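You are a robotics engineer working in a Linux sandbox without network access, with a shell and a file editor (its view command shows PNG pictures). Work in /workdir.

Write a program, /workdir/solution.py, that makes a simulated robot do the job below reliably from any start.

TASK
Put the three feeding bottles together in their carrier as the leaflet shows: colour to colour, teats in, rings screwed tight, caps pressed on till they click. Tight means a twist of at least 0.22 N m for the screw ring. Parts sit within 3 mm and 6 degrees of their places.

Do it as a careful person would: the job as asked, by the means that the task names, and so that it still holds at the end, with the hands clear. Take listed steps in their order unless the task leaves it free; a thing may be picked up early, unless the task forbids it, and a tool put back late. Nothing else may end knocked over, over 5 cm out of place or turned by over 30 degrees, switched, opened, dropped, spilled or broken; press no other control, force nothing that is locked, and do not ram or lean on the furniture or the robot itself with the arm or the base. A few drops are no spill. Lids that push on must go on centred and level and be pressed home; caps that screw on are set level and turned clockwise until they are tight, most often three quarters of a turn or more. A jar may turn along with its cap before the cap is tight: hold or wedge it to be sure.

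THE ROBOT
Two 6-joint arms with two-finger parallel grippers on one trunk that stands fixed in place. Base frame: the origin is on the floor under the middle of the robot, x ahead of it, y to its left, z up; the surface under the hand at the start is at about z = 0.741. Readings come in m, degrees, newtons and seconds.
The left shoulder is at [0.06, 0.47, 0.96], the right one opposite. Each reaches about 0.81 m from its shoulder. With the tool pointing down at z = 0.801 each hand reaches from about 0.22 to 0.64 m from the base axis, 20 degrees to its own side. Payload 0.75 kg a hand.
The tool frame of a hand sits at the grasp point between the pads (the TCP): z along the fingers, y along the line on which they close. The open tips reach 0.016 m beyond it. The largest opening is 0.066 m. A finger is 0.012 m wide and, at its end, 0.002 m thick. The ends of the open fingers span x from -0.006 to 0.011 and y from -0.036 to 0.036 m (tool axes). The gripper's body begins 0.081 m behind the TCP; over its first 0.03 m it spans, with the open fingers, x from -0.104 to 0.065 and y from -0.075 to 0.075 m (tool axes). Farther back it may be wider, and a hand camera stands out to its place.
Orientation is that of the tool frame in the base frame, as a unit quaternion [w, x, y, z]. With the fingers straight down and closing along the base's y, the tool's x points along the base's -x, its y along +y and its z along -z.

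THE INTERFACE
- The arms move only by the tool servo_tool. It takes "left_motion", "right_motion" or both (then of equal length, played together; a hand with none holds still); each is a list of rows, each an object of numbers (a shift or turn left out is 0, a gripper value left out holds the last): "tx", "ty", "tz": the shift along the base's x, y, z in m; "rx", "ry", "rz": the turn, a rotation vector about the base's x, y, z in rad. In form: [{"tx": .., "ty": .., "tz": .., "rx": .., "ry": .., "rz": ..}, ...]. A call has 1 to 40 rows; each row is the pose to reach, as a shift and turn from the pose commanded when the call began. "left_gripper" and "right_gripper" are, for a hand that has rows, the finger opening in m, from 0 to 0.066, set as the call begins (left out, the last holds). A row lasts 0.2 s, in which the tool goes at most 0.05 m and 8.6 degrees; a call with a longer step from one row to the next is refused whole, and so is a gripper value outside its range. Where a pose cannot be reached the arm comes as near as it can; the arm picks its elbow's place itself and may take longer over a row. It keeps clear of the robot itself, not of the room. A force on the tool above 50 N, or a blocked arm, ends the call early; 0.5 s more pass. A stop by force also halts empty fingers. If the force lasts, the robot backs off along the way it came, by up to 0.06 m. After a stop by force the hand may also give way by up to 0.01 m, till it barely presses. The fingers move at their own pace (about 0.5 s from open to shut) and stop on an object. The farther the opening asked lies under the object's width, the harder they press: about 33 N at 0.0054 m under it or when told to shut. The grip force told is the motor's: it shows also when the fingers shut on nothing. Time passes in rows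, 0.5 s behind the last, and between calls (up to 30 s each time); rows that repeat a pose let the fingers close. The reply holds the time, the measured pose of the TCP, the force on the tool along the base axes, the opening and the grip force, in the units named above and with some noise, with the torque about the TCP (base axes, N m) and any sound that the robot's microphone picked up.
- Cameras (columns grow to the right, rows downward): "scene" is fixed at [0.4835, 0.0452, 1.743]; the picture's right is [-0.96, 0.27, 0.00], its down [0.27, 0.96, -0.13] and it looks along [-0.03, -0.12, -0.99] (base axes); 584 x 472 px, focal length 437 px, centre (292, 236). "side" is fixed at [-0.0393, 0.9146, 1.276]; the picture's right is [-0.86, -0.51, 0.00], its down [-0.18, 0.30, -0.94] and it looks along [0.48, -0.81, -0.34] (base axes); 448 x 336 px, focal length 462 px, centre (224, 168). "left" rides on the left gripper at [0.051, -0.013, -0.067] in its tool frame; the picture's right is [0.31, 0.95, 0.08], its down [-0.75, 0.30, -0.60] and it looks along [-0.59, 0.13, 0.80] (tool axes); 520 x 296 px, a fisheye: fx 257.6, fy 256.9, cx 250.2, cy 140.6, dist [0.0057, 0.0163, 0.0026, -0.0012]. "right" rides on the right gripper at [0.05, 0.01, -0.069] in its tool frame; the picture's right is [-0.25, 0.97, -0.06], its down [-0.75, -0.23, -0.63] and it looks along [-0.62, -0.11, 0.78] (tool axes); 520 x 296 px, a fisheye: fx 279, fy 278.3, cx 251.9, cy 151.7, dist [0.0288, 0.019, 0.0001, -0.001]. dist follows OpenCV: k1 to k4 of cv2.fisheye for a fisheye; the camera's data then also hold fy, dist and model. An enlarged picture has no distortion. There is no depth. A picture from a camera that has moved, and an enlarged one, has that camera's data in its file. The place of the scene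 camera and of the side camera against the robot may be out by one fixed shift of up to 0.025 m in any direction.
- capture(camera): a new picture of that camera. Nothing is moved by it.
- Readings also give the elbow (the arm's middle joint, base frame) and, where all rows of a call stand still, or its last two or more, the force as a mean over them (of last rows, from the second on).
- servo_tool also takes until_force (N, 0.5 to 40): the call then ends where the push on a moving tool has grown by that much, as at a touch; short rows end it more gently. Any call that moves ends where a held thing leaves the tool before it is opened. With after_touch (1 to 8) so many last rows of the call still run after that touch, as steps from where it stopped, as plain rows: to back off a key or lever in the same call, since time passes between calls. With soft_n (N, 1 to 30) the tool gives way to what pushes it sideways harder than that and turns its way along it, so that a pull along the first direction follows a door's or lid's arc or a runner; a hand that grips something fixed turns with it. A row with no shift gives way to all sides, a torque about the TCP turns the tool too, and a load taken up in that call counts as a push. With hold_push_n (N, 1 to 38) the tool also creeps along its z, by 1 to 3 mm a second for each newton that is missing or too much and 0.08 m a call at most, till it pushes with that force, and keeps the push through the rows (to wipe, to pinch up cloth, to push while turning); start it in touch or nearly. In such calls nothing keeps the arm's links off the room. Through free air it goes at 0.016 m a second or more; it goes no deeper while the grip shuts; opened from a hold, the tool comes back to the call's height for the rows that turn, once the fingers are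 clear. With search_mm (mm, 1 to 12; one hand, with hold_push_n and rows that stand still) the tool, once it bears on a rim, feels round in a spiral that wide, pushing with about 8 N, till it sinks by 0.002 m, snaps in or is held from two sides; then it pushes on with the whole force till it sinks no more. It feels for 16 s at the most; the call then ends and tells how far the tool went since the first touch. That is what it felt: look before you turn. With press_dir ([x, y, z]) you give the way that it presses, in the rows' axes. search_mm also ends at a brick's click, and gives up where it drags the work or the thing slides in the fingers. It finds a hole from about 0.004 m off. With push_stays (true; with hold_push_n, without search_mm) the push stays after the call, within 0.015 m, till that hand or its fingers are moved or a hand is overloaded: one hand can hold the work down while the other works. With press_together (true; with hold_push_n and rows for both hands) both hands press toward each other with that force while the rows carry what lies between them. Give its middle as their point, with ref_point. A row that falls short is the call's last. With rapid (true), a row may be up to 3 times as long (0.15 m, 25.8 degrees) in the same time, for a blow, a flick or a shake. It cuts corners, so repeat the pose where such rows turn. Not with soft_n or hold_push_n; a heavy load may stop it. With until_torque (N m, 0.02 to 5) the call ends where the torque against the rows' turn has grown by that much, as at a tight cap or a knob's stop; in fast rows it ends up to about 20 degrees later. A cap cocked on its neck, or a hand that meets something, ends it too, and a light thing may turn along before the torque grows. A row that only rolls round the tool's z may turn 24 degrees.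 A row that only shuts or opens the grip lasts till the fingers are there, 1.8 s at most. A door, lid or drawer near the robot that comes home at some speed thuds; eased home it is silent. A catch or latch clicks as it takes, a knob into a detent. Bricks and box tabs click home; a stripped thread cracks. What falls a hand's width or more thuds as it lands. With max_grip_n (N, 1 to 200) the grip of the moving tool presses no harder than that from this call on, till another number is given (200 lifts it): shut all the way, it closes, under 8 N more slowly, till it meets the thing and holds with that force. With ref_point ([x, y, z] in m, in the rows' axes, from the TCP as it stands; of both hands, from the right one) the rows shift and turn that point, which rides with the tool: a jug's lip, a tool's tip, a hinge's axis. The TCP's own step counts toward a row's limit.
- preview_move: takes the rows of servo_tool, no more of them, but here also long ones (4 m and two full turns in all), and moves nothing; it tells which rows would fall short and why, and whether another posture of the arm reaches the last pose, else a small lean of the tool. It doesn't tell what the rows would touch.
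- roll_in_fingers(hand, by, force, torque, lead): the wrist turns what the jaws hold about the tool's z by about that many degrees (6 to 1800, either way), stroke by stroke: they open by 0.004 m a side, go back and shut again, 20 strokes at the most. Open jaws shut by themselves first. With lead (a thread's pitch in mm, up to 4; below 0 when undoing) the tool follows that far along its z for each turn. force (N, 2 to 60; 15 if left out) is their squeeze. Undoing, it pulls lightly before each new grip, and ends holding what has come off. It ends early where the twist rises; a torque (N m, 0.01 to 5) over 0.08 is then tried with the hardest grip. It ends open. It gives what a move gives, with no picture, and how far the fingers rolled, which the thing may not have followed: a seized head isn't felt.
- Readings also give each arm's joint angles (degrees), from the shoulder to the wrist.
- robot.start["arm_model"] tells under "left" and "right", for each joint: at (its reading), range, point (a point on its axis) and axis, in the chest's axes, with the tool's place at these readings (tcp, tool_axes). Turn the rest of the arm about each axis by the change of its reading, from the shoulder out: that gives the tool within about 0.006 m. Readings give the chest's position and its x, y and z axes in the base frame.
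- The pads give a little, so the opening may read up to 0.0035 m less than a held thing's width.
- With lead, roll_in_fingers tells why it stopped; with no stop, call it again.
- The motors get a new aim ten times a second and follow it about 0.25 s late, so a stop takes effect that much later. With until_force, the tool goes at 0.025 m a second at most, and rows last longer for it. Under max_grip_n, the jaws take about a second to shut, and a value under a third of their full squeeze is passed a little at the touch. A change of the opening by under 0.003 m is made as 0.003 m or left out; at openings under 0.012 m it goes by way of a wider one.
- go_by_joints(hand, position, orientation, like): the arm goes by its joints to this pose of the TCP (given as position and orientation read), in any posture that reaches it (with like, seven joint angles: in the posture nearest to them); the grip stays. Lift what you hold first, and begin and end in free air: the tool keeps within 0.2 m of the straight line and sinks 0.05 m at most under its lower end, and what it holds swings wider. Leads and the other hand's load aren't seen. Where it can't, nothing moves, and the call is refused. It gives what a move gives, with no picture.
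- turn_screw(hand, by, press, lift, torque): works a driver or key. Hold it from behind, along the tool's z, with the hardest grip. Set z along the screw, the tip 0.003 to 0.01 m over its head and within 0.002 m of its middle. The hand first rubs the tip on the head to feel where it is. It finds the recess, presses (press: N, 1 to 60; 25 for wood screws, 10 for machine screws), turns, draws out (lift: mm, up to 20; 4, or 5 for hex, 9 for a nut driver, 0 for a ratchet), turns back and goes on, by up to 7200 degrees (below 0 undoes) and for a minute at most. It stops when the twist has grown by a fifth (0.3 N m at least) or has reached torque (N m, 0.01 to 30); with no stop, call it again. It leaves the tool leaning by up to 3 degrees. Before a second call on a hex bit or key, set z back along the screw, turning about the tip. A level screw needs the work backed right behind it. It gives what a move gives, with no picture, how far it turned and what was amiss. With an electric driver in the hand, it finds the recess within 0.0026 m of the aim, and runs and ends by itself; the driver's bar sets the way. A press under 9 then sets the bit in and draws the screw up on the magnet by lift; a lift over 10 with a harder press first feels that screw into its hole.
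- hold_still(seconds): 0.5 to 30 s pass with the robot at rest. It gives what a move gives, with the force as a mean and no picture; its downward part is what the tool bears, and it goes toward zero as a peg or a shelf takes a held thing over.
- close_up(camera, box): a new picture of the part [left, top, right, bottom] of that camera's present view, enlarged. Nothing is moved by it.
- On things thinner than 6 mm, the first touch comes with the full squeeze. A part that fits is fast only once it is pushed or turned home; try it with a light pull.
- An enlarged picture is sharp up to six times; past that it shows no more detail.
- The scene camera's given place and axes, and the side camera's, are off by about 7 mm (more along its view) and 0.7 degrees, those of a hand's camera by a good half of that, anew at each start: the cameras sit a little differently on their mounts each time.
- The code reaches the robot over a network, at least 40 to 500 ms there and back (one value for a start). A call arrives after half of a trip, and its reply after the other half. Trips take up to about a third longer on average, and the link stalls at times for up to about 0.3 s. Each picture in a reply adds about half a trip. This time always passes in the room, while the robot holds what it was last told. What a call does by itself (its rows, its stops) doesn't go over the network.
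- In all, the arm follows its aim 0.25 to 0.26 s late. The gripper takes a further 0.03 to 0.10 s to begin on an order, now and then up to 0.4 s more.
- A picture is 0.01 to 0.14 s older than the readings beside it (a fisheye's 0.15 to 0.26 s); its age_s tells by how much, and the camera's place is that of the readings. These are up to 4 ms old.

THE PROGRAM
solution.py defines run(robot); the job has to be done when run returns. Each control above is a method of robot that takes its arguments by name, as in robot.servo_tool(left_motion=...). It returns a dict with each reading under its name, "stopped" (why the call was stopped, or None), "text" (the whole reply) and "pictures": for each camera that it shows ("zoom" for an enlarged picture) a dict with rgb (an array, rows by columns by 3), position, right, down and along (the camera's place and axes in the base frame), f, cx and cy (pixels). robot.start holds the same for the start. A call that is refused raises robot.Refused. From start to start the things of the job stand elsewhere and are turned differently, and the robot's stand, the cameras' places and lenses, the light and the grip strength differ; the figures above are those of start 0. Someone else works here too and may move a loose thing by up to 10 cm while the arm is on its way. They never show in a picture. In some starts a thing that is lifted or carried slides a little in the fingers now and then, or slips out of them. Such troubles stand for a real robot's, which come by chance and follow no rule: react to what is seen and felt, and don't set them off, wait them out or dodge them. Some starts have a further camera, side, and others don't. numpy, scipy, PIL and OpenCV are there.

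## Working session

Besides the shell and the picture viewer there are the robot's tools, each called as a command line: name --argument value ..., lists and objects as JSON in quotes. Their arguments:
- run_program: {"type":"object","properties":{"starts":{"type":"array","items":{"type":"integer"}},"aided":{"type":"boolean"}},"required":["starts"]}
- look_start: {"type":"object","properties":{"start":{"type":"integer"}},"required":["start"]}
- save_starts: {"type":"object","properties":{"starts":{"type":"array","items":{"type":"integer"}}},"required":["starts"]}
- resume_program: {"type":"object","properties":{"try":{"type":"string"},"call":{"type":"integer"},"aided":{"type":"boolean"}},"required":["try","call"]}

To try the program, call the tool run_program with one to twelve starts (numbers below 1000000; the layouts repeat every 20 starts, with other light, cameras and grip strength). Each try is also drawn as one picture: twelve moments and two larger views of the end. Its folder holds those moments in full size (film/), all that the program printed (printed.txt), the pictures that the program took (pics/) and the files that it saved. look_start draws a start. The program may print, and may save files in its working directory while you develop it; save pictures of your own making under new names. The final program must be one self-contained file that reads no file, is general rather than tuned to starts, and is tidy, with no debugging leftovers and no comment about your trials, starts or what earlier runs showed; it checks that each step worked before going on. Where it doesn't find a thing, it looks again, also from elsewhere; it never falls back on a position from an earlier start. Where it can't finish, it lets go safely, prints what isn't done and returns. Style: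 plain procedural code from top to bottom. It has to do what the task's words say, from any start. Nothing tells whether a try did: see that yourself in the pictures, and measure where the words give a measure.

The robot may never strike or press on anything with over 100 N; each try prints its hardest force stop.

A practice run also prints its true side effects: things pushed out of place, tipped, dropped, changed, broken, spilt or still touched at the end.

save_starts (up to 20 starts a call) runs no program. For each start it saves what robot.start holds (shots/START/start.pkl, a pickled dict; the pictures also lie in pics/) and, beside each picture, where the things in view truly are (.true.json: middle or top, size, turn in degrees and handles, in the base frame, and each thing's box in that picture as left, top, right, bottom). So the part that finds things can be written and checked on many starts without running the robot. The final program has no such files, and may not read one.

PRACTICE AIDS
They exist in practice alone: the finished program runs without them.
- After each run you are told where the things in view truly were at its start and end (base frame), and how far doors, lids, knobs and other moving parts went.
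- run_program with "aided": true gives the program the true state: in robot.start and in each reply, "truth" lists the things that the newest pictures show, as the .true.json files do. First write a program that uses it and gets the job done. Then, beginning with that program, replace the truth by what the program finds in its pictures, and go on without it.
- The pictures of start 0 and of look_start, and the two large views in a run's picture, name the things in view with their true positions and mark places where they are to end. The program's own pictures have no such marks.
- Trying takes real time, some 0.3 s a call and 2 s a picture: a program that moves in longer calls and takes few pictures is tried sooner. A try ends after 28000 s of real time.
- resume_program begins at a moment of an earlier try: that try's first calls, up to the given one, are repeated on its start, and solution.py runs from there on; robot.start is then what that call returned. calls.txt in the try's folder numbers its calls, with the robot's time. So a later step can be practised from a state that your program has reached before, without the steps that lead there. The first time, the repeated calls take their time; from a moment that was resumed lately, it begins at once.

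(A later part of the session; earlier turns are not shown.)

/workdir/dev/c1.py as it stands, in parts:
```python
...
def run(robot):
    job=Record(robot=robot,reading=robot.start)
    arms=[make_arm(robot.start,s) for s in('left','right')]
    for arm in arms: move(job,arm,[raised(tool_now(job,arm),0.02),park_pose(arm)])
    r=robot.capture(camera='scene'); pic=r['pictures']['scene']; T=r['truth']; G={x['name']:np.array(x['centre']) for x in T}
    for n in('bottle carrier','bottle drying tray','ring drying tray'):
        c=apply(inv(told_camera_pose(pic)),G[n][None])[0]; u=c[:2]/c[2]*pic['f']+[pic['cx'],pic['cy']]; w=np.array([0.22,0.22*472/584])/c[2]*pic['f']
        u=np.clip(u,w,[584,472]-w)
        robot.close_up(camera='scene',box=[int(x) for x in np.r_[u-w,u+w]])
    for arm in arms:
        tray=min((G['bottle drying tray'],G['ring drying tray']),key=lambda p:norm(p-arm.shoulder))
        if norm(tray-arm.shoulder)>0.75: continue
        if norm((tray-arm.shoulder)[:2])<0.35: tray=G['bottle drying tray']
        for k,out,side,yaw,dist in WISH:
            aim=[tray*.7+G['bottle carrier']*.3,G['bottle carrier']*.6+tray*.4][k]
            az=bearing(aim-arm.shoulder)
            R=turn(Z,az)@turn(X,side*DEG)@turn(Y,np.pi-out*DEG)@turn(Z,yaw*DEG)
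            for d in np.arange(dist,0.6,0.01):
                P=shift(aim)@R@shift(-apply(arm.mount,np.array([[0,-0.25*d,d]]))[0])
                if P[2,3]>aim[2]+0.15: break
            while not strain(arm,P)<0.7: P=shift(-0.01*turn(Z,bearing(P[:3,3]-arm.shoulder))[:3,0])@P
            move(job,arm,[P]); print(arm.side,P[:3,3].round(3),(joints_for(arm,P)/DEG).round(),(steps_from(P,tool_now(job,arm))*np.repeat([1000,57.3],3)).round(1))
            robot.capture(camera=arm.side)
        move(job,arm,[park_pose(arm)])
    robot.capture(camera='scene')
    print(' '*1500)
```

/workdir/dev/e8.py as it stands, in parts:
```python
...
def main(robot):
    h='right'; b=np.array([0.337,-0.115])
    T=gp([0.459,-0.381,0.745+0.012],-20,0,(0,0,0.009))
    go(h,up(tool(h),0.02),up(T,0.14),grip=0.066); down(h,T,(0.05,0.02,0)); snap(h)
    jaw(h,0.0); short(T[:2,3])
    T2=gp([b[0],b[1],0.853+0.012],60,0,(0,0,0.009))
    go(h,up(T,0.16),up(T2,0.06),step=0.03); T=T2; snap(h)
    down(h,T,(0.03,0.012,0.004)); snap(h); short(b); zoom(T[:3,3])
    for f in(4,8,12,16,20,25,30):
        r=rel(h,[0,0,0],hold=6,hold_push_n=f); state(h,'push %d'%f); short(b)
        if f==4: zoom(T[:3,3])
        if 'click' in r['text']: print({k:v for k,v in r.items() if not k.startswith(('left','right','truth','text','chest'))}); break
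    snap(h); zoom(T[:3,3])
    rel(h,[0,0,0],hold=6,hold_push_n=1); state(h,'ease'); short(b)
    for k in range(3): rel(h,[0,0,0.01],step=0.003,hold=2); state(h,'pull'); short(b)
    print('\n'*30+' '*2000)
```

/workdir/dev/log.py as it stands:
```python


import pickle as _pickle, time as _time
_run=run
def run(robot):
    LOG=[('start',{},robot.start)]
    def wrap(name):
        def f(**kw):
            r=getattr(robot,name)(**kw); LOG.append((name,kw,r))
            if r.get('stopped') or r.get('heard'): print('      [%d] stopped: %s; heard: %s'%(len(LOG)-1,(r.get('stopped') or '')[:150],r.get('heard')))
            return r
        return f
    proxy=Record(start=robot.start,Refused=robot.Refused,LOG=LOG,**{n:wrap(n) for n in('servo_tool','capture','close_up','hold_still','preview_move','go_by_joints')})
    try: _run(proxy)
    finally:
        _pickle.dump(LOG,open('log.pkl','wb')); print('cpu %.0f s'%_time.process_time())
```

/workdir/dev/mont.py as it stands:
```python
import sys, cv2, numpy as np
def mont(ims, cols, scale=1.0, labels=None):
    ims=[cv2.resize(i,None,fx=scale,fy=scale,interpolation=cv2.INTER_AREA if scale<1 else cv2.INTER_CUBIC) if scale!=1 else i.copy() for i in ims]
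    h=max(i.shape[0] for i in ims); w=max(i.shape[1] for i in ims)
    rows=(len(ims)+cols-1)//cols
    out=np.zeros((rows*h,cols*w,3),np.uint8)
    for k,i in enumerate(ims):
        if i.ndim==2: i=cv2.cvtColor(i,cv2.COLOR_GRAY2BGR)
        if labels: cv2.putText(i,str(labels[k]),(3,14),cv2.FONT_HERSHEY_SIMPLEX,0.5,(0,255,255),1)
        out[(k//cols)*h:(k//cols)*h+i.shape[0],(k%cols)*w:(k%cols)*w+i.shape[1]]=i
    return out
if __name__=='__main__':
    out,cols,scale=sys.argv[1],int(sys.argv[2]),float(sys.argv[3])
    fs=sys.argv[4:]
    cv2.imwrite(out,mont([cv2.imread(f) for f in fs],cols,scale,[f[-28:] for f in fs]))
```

run_program --starts '[100,101,102,16]' --aided true

```text
start 100: the program crashed; ended at 9 s after 4 calls; force stops 0; side effects: none; picture: runs/016_start100/film.png
truly, at the start (base frame, m): bottle carrier middle [0.491, -0.104, 0.758], turned 100.0 degrees; feeding bottle middle [0.442, 0.231, 0.791], turned -113.0 degrees; bottle teat middle [0.444, 0.133, 0.765], turned -44.0 degrees; feeding bottle middle [0.611, 0.226, 0.791], turned 16.0 degrees; bottle teat middle [0.539, 0.132, 0.765], turned -121.0 degrees; feeding bottle middle [0.531, 0.218, 0.791], turned -9.0 degrees; bottle teat middle [0.61, 0.152, 0.765], turned 26.0 degrees; screw ring middle [0.416, -0.263, 0.755], turned 132.0 degrees; teat cap middle [0.459, -0.381, 0.763], turned 7.0 degrees; screw ring middle [0.577, -0.342, 0.755], turned -103.0 degrees; teat cap middle [0.565, -0.402, 0.763], turned 146.0 degrees; screw ring middle [0.485, -0.295, 0.755], turned 117.0 degrees; teat cap middle [0.391, -0.347, 0.763], turned 66.0 degrees; ring drying tray middle [0.488, -0.348, 0.747], turned -107.0 degrees; bottle drying tray middle [0.524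, 0.169, 0.747], turned -87.0 degrees; leaflet middle [0.794, -0.117, 0.874], turned -92.0 degrees
truly, at the end (base frame, m): bottle carrier middle [0.491, -0.104, 0.758], turned 100.0 degrees; feeding bottle middle [0.442, 0.231, 0.791], turned -113.0 degrees; bottle teat middle [0.444, 0.133, 0.765], turned -44.0 degrees; feeding bottle middle [0.611, 0.226, 0.791], turned 16.0 degrees; bottle teat middle [0.539, 0.132, 0.765], turned -121.0 degrees; feeding bottle middle [0.531, 0.218, 0.791], turned -9.0 degrees; bottle teat middle [0.61, 0.152, 0.765], turned 26.0 degrees; screw ring middle [0.416, -0.263, 0.755], turned 132.0 degrees; teat cap middle [0.459, -0.381, 0.763], turned 7.0 degrees; screw ring middle [0.577, -0.342, 0.755], turned -103.0 degrees; teat cap middle [0.565, -0.402, 0.763], turned 146.0 degrees; screw ring middle [0.485, -0.295, 0.755], turned 117.0 degrees; teat cap middle [0.391, -0.347, 0.763], turned 66.0 degrees; ring drying tray middle [0.488, -0.348, 0.747], turned -107.0 degrees
cpu 0 s
Traceback (most recent call last):
  File "solution.py", line 259, in run
    try: _run(proxy)
         ~~~~^^^^^^^
  File "solution.py", line 226, in run
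    c=apply(inv(told_camera_pose(pic)),G[n][None])[0]; u=c[:2]/c[2]*pic['f']+[pic['cx'],pic['cy']]; w=np.array([0.22,0.22*472/584])/c[2]*pic['f']
                                       ~^^^
KeyError: 'bottle drying tray'

start 101: the program crashed; ended at 7 s after 4 calls; force stops 0; side effects: none; picture: runs/016_start101/film.png
truly, at the start (base frame, m): bottle carrier middle [0.569, -0.157, 0.766], turned -97.0 degrees; feeding bottle middle [0.625, 0.15, 0.8], turned 70.0 degrees; bottle teat middle [0.478, 0.07, 0.773], turned 131.0 degrees; feeding bottle middle [0.551, 0.192, 0.8], turned -163.0 degrees; bottle teat middle [0.529, 0.069, 0.773], turned 18.0 degrees; feeding bottle middle [0.463, 0.193, 0.8], turned -171.0 degrees; bottle teat middle [0.608, 0.068, 0.773], turned -70.0 degrees; screw ring middle [0.474, -0.374, 0.762], turned -138.0 degrees; teat cap middle [0.429, -0.445, 0.771], turned -156.0 degrees; screw ring middle [0.404, -0.344, 0.762], turned 164.0 degrees; teat cap middle [0.5, -0.492, 0.771], turned -81.0 degrees; screw ring middle [0.538, -0.403, 0.762], turned 31.0 degrees; teat cap middle [0.377, -0.413, 0.771], turned 74.0 degrees; ring drying tray middle [0.464, -0.423, 0.754], turned -115.0 degrees; bottle drying tray middle [0.547, 0.121, 0.754], turned -95.0 degrees; leaflet middle [0.77, -0.225, 0.881], turned -97.0 degrees
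truly, at the end (base frame, m): bottle carrier middle [0.569, -0.157, 0.766], turned -97.0 degrees; feeding bottle middle [0.625, 0.15, 0.8], turned 70.0 degrees; bottle teat middle [0.478, 0.07, 0.773], turned 131.0 degrees; feeding bottle middle [0.551, 0.192, 0.8], turned -163.0 degrees; bottle teat middle [0.529, 0.069, 0.773], turned 18.0 degrees; feeding bottle middle [0.463, 0.193, 0.8], turned -171.0 degrees; bottle teat middle [0.608, 0.068, 0.773], turned -70.0 degrees; screw ring middle [0.474, -0.374, 0.762], turned -138.0 degrees; teat cap middle [0.429, -0.445, 0.771], turned -156.0 degrees; screw ring middle [0.404, -0.344, 0.762], turned 164.0 degrees; teat cap middle [0.5, -0.492, 0.771], turned -81.0 degrees; screw ring middle [0.538, -0.403, 0.762], turned 31.0 degrees; teat cap middle [0.377, -0.413, 0.771], turned 74.0 degrees; ring drying tray middle [0.464, -0.423, 0.754], turned -115.0 degrees
cpu 0 s
Traceback (most recent call last):
  File "solution.py", line 259, in run
    try: _run(proxy)
         ~~~~^^^^^^^
  File "solution.py", line 226, in run
    c=apply(inv(told_camera_pose(pic)),G[n][None])[0]; u=c[:2]/c[2]*pic['f']+[pic['cx'],pic['cy']]; w=np.array([0.22,0.22*472/584])/c[2]*pic['f']
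                                       ~^^^
KeyError: 'bottle drying tray'

start 102: the program crashed; ended at 8 s after 5 calls; force stops 0; side effects: none; picture: runs/016_start102/film.png
truly, at the start (base frame, m): bottle carrier middle [0.548, 0.106, 0.763], turned 143.0 degrees; feeding bottle middle [0.469, 0.41, 0.799], turned 146.0 degrees; bottle teat middle [0.439, 0.276, 0.77], turned 119.0 degrees; feeding bottle middle [0.397, 0.352, 0.799], turned -26.0 degrees; bottle teat middle [0.486, 0.312, 0.77], turned -145.0 degrees; feeding bottle middle [0.558, 0.399, 0.799], turned -131.0 degrees; bottle teat middle [0.585, 0.315, 0.77], turned 44.0 degrees; screw ring middle [0.548, -0.138, 0.759], turned 27.0 degrees; teat cap middle [0.645, -0.172, 0.768], turned -104.0 degrees; screw ring middle [0.462, -0.146, 0.759], turned -104.0 degrees; teat cap middle [0.564, -0.23, 0.768], turned -147.0 degrees; screw ring middle [0.62, -0.075, 0.759], turned 2.0 degrees; teat cap middle [0.499, -0.212, 0.768], turned -175.0 degrees; bottle drying tray middle [0.487, 0.349, 0.75], turned -75.0 degrees
truly, at the end (base frame, m): bottle carrier middle [0.548, 0.106, 0.763], turned 143.0 degrees; feeding bottle middle [0.469, 0.41, 0.799], turned 146.0 degrees; bottle teat middle [0.439, 0.276, 0.77], turned 119.0 degrees; feeding bottle middle [0.397, 0.352, 0.799], turned -26.0 degrees; bottle teat middle [0.486, 0.312, 0.77], turned -145.0 degrees; feeding bottle middle [0.558, 0.399, 0.799], turned -131.0 degrees; bottle teat middle [0.585, 0.315, 0.77], turned 44.0 degrees; screw ring middle [0.548, -0.138, 0.759], turned 27.0 degrees; teat cap middle [0.645, -0.172, 0.768], turned -104.0 degrees; screw ring middle [0.462, -0.146, 0.759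], turned -104.0 degrees; teat cap middle [0.564, -0.23, 0.768], turned -147.0 degrees; screw ring middle [0.62, -0.075, 0.759], turned 2.0 degrees; teat cap middle [0.499, -0.212, 0.768], turned -175.0 degrees; bottle drying tray middle [0.487, 0.349, 0.75], turned -75.0 degrees
cpu 0 s
Traceback (most recent call last):
  File "solution.py", line 259, in run
    try: _run(proxy)
         ~~~~^^^^^^^
  File "solution.py", line 226, in run
    c=apply(inv(told_camera_pose(pic)),G[n][None])[0]; u=c[:2]/c[2]*pic['f']+[pic['cx'],pic['cy']]; w=np.array([0.22,0.22*472/584])/c[2]*pic['f']
                                       ~^^^
KeyError: 'ring drying tray'

start 16: the program crashed; ended at 8 s after 4 calls; force stops 0; side effects: none; picture: runs/016_start16/film.png
truly, at the start (base frame, m): bottle carrier middle [0.415, -0.419, 0.757], turned 130.0 degrees; feeding bottle middle [0.528, -0.135, 0.792], turned 86.0 degrees; bottle teat middle [0.461, -0.243, 0.764], turned 116.0 degrees; feeding bottle middle [0.573, -0.207, 0.792], turned -61.0 degrees; bottle teat middle [0.526, -0.287, 0.764], turned -35.0 degrees; feeding bottle middle [0.664, -0.258, 0.792], turned -16.0 degrees; bottle teat middle [0.586, -0.314, 0.764], turned -81.0 degrees; screw ring middle [0.287, -0.58, 0.753], turned -118.0 degrees; screw ring middle [0.227, -0.554, 0.753], turned 154.0 degrees; teat cap middle [0.219, -0.681, 0.762], turned -75.0 degrees; screw ring middle [0.316, -0.657, 0.753], turned -168.0 degrees; teat cap middle [0.293, -0.72, 0.762], turned 106.0 degrees; ring drying tray middle [0.253, -0.631, 0.744], turned -135.0 degrees; leaflet middle [0.605, -0.608, 0.871], turned -131.0 degrees
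truly, at the end (base frame, m): bottle carrier middle [0.415, -0.419, 0.757], turned 130.0 degrees; feeding bottle middle [0.528, -0.135, 0.792], turned 86.0 degrees; bottle teat middle [0.461, -0.243, 0.764], turned 116.0 degrees; feeding bottle middle [0.573, -0.207, 0.792], turned -61.0 degrees; bottle teat middle [0.526, -0.287, 0.764], turned -35.0 degrees; feeding bottle middle [0.664, -0.258, 0.792], turned -16.0 degrees; bottle teat middle [0.586, -0.314, 0.764], turned -81.0 degrees; screw ring middle [0.287, -0.58, 0.753], turned -118.0 degrees; screw ring middle [0.227, -0.554, 0.753], turned 154.0 degrees; teat cap middle [0.219, -0.681, 0.762], turned -75.0 degrees; screw ring middle [0.316, -0.657, 0.753], turned -168.0 degrees; teat cap middle [0.294, -0.72, 0.762], turned 106.0 degrees; ring drying tray middle [0.253, -0.631, 0.744], turned -135.0 degrees
cpu 0 s
Traceback (most recent call last):
  File "solution.py", line 259, in run
    try: _run(proxy)
         ~~~~^^^^^^^
  File "solution.py", line 226, in run
    c=apply(inv(told_camera_pose(pic)),G[n][None])[0]; u=c[:2]/c[2]*pic['f']+[pic['cx'],pic['cy']]; w=np.array([0.22,0.22*472/584])/c[2]*pic['f']
                                       ~^^^
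KeyError: 'bottle drying tray'
```

```bash
cd /workdir && ls runs/016_start100/pics; python3 dev/mont.py v/a.png 2 1.2 runs/016_start*/pics/003_scene.png
```

```text
000_left.json
000_left.png
000_right.json
000_right.png
000_scene.json
000_scene.png
000_side.json
000_side.png
004_scene.json
004_scene.png
005_zoom.json
005_zoom.png[ WARN:0@0.010] global loadsave.cpp:275 findDecoder imread_('runs/016_start*/pics/003_scene.png'): can't open/read file: check file path/integrity
Traceback (most recent call last):
  File "/workdir/dev/mont.py", line 15, in <module>
    cv2.imwrite(out,mont([cv2.imread(f) for f in fs],cols,scale,[f[-28:] for f in fs]))
                    ~~~~^^^^^^^^^^^^^^^^^^^^^^^^^^^^^^^^^^^^^^^^^^^^^^^^^^^^^^^^^^^^^^
  File "/workdir/dev/mont.py", line 3, in mont
    ims=[cv2.resize(i,None,fx=scale,fy=scale,interpolation=cv2.INTER_AREA if scale<1 else cv2.INTER_CUBIC) if scale!=1 else i.copy() for i in ims]
         ~~~~~~~~~~^^^^^^^^^^^^^^^^^^^^^^^^^^^^^^^^^^^^^^^^^^^^^^^^^^^^^^^^^^^^^^^^^^^^^^^^^^^^^^^^^^^^^^^
cv2.error: OpenCV(4.12.0) /io/opencv/modules/imgproc/src/resize.cpp:4208: error: (-215:Assertion failed) !ssize.empty() in function 'resize'
```

View /workdir/v/a.png

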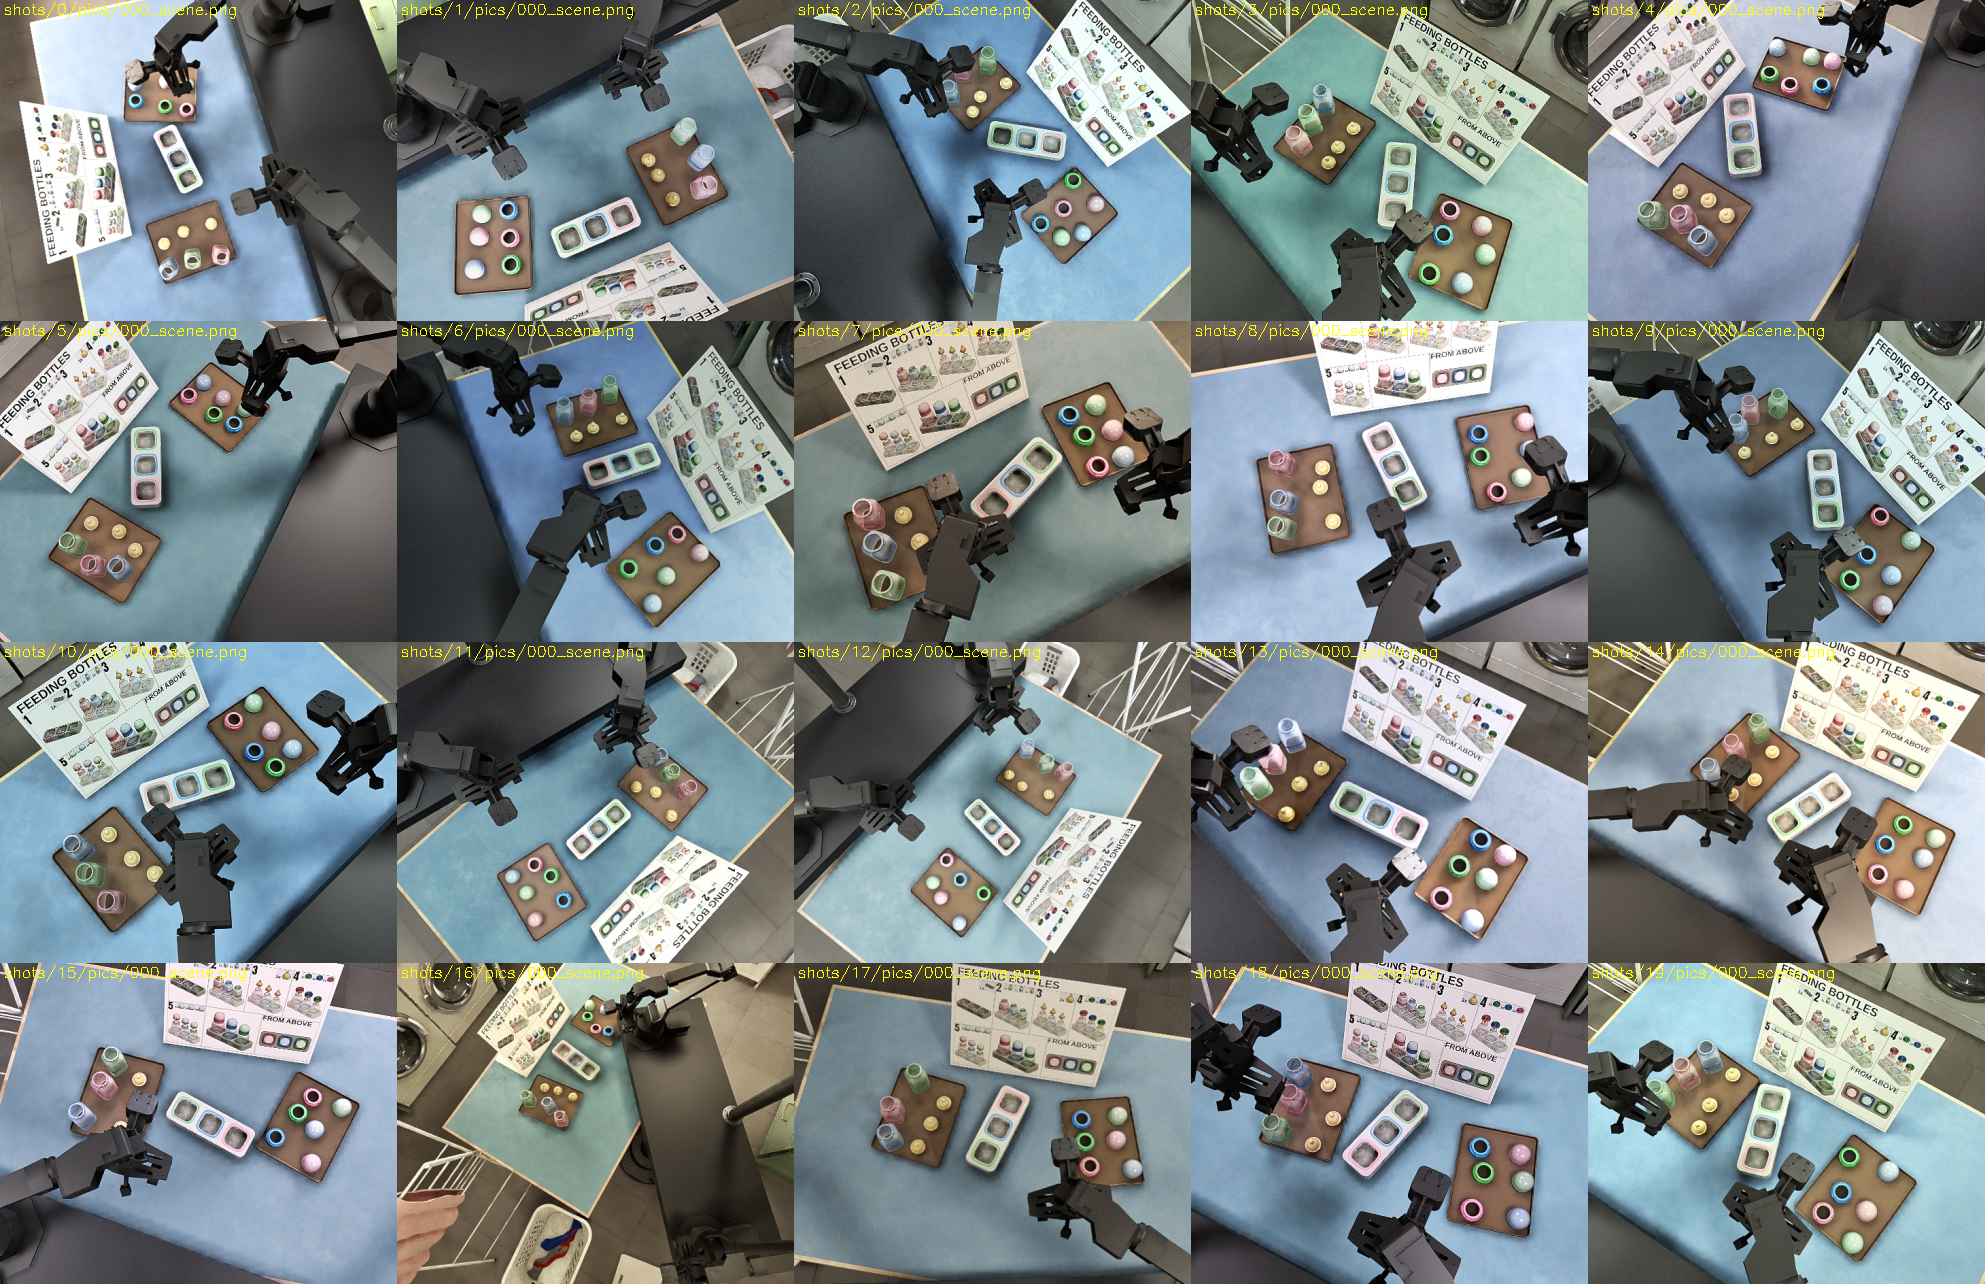

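```bash
cd /workdir && python3 dev/mont.py v/a.png 4 0.8 runs/016_start*/pics/004_scene.png
```

```text
(no output)
```

View /workdir/v/a.png

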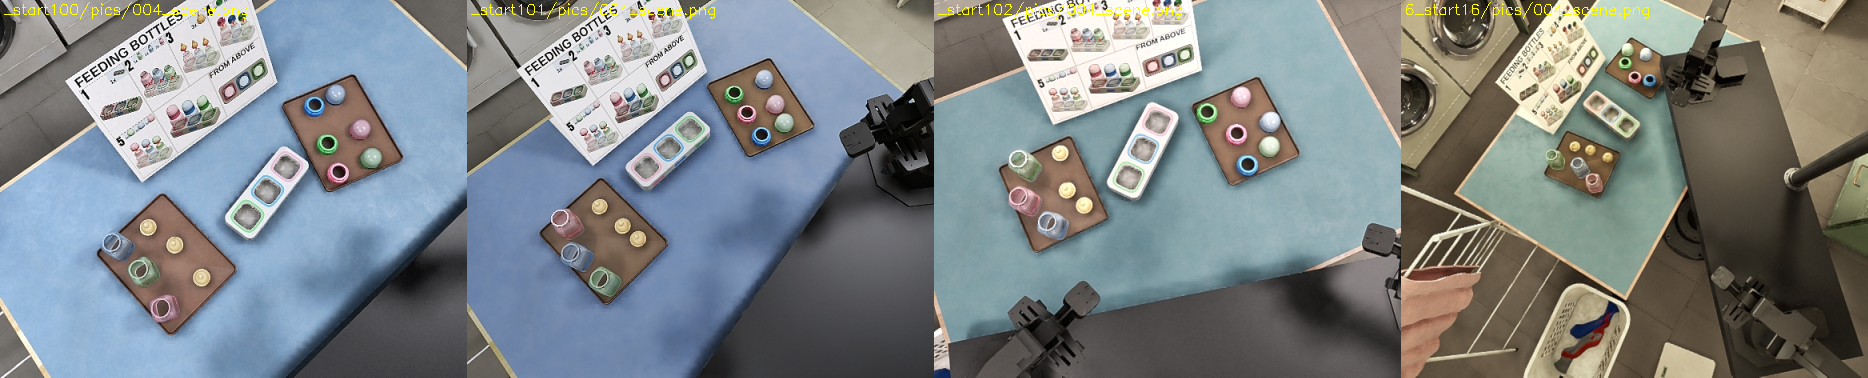

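```bash
cd /workdir && python3 - <<'E'
s=open('dev/c1.py').read()
s=s.replace("""    for n in('bottle carrier','bottle drying tray','ring drying tray'):""","""    for n,ks in(('bottle drying tray',('feeding bottle','bottle teat')),('ring drying tray',('screw ring','teat cap'))):
        G[n]=np.mean([x['centre'] for x in T if x['name'] in ks],0); G[n][2]=G['bottle carrier'][2]
    for n in('bottle carrier','bottle drying tray','ring drying tray'):""")
s=s.replace("print(' '*1500)","print('\\n'*40)")
open('dev/c1.py','w').write(s)
s=open('dev/log.py').read()
open('dev/log.py','w').write('''

import pickle as _pickle, time as _time, builtins as _b
_out=open('out.txt','w')
_say=print
def print(*a,**k): _say(*a,**k,file=_out,flush=True)
_run=run
def run(robot):
    LOG=[('start',{},robot.start)]
    def wrap(name):
        def f(**kw):
            r=getattr(robot,name)(**kw); LOG.append((name,kw,r))
            if r.get('stopped') or r.get('heard'): print('      [%d] stopped: %s; heard: %s'%(len(LOG)-1,(r.get('stopped') or '')[:150],r.get('heard')))
            return r
        return f
    proxy=Record(start=robot.start,Refused=robot.Refused,LOG=LOG,**{n:wrap(n) for n in('servo_tool','capture','close_up','hold_still','preview_move','go_by_joints')})
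    try: _run(proxy)
    finally:
        _pickle.dump(LOG,open('log.pkl','wb')); _say('cpu %.0f s'%_time.process_time())
''')
E
cat src/p1_base.py dev/c1.py dev/log.py > solution.py; df -h /workdir | tail -1
```

```text
/dev/vda        252G  1.7G   80G   3% /
```

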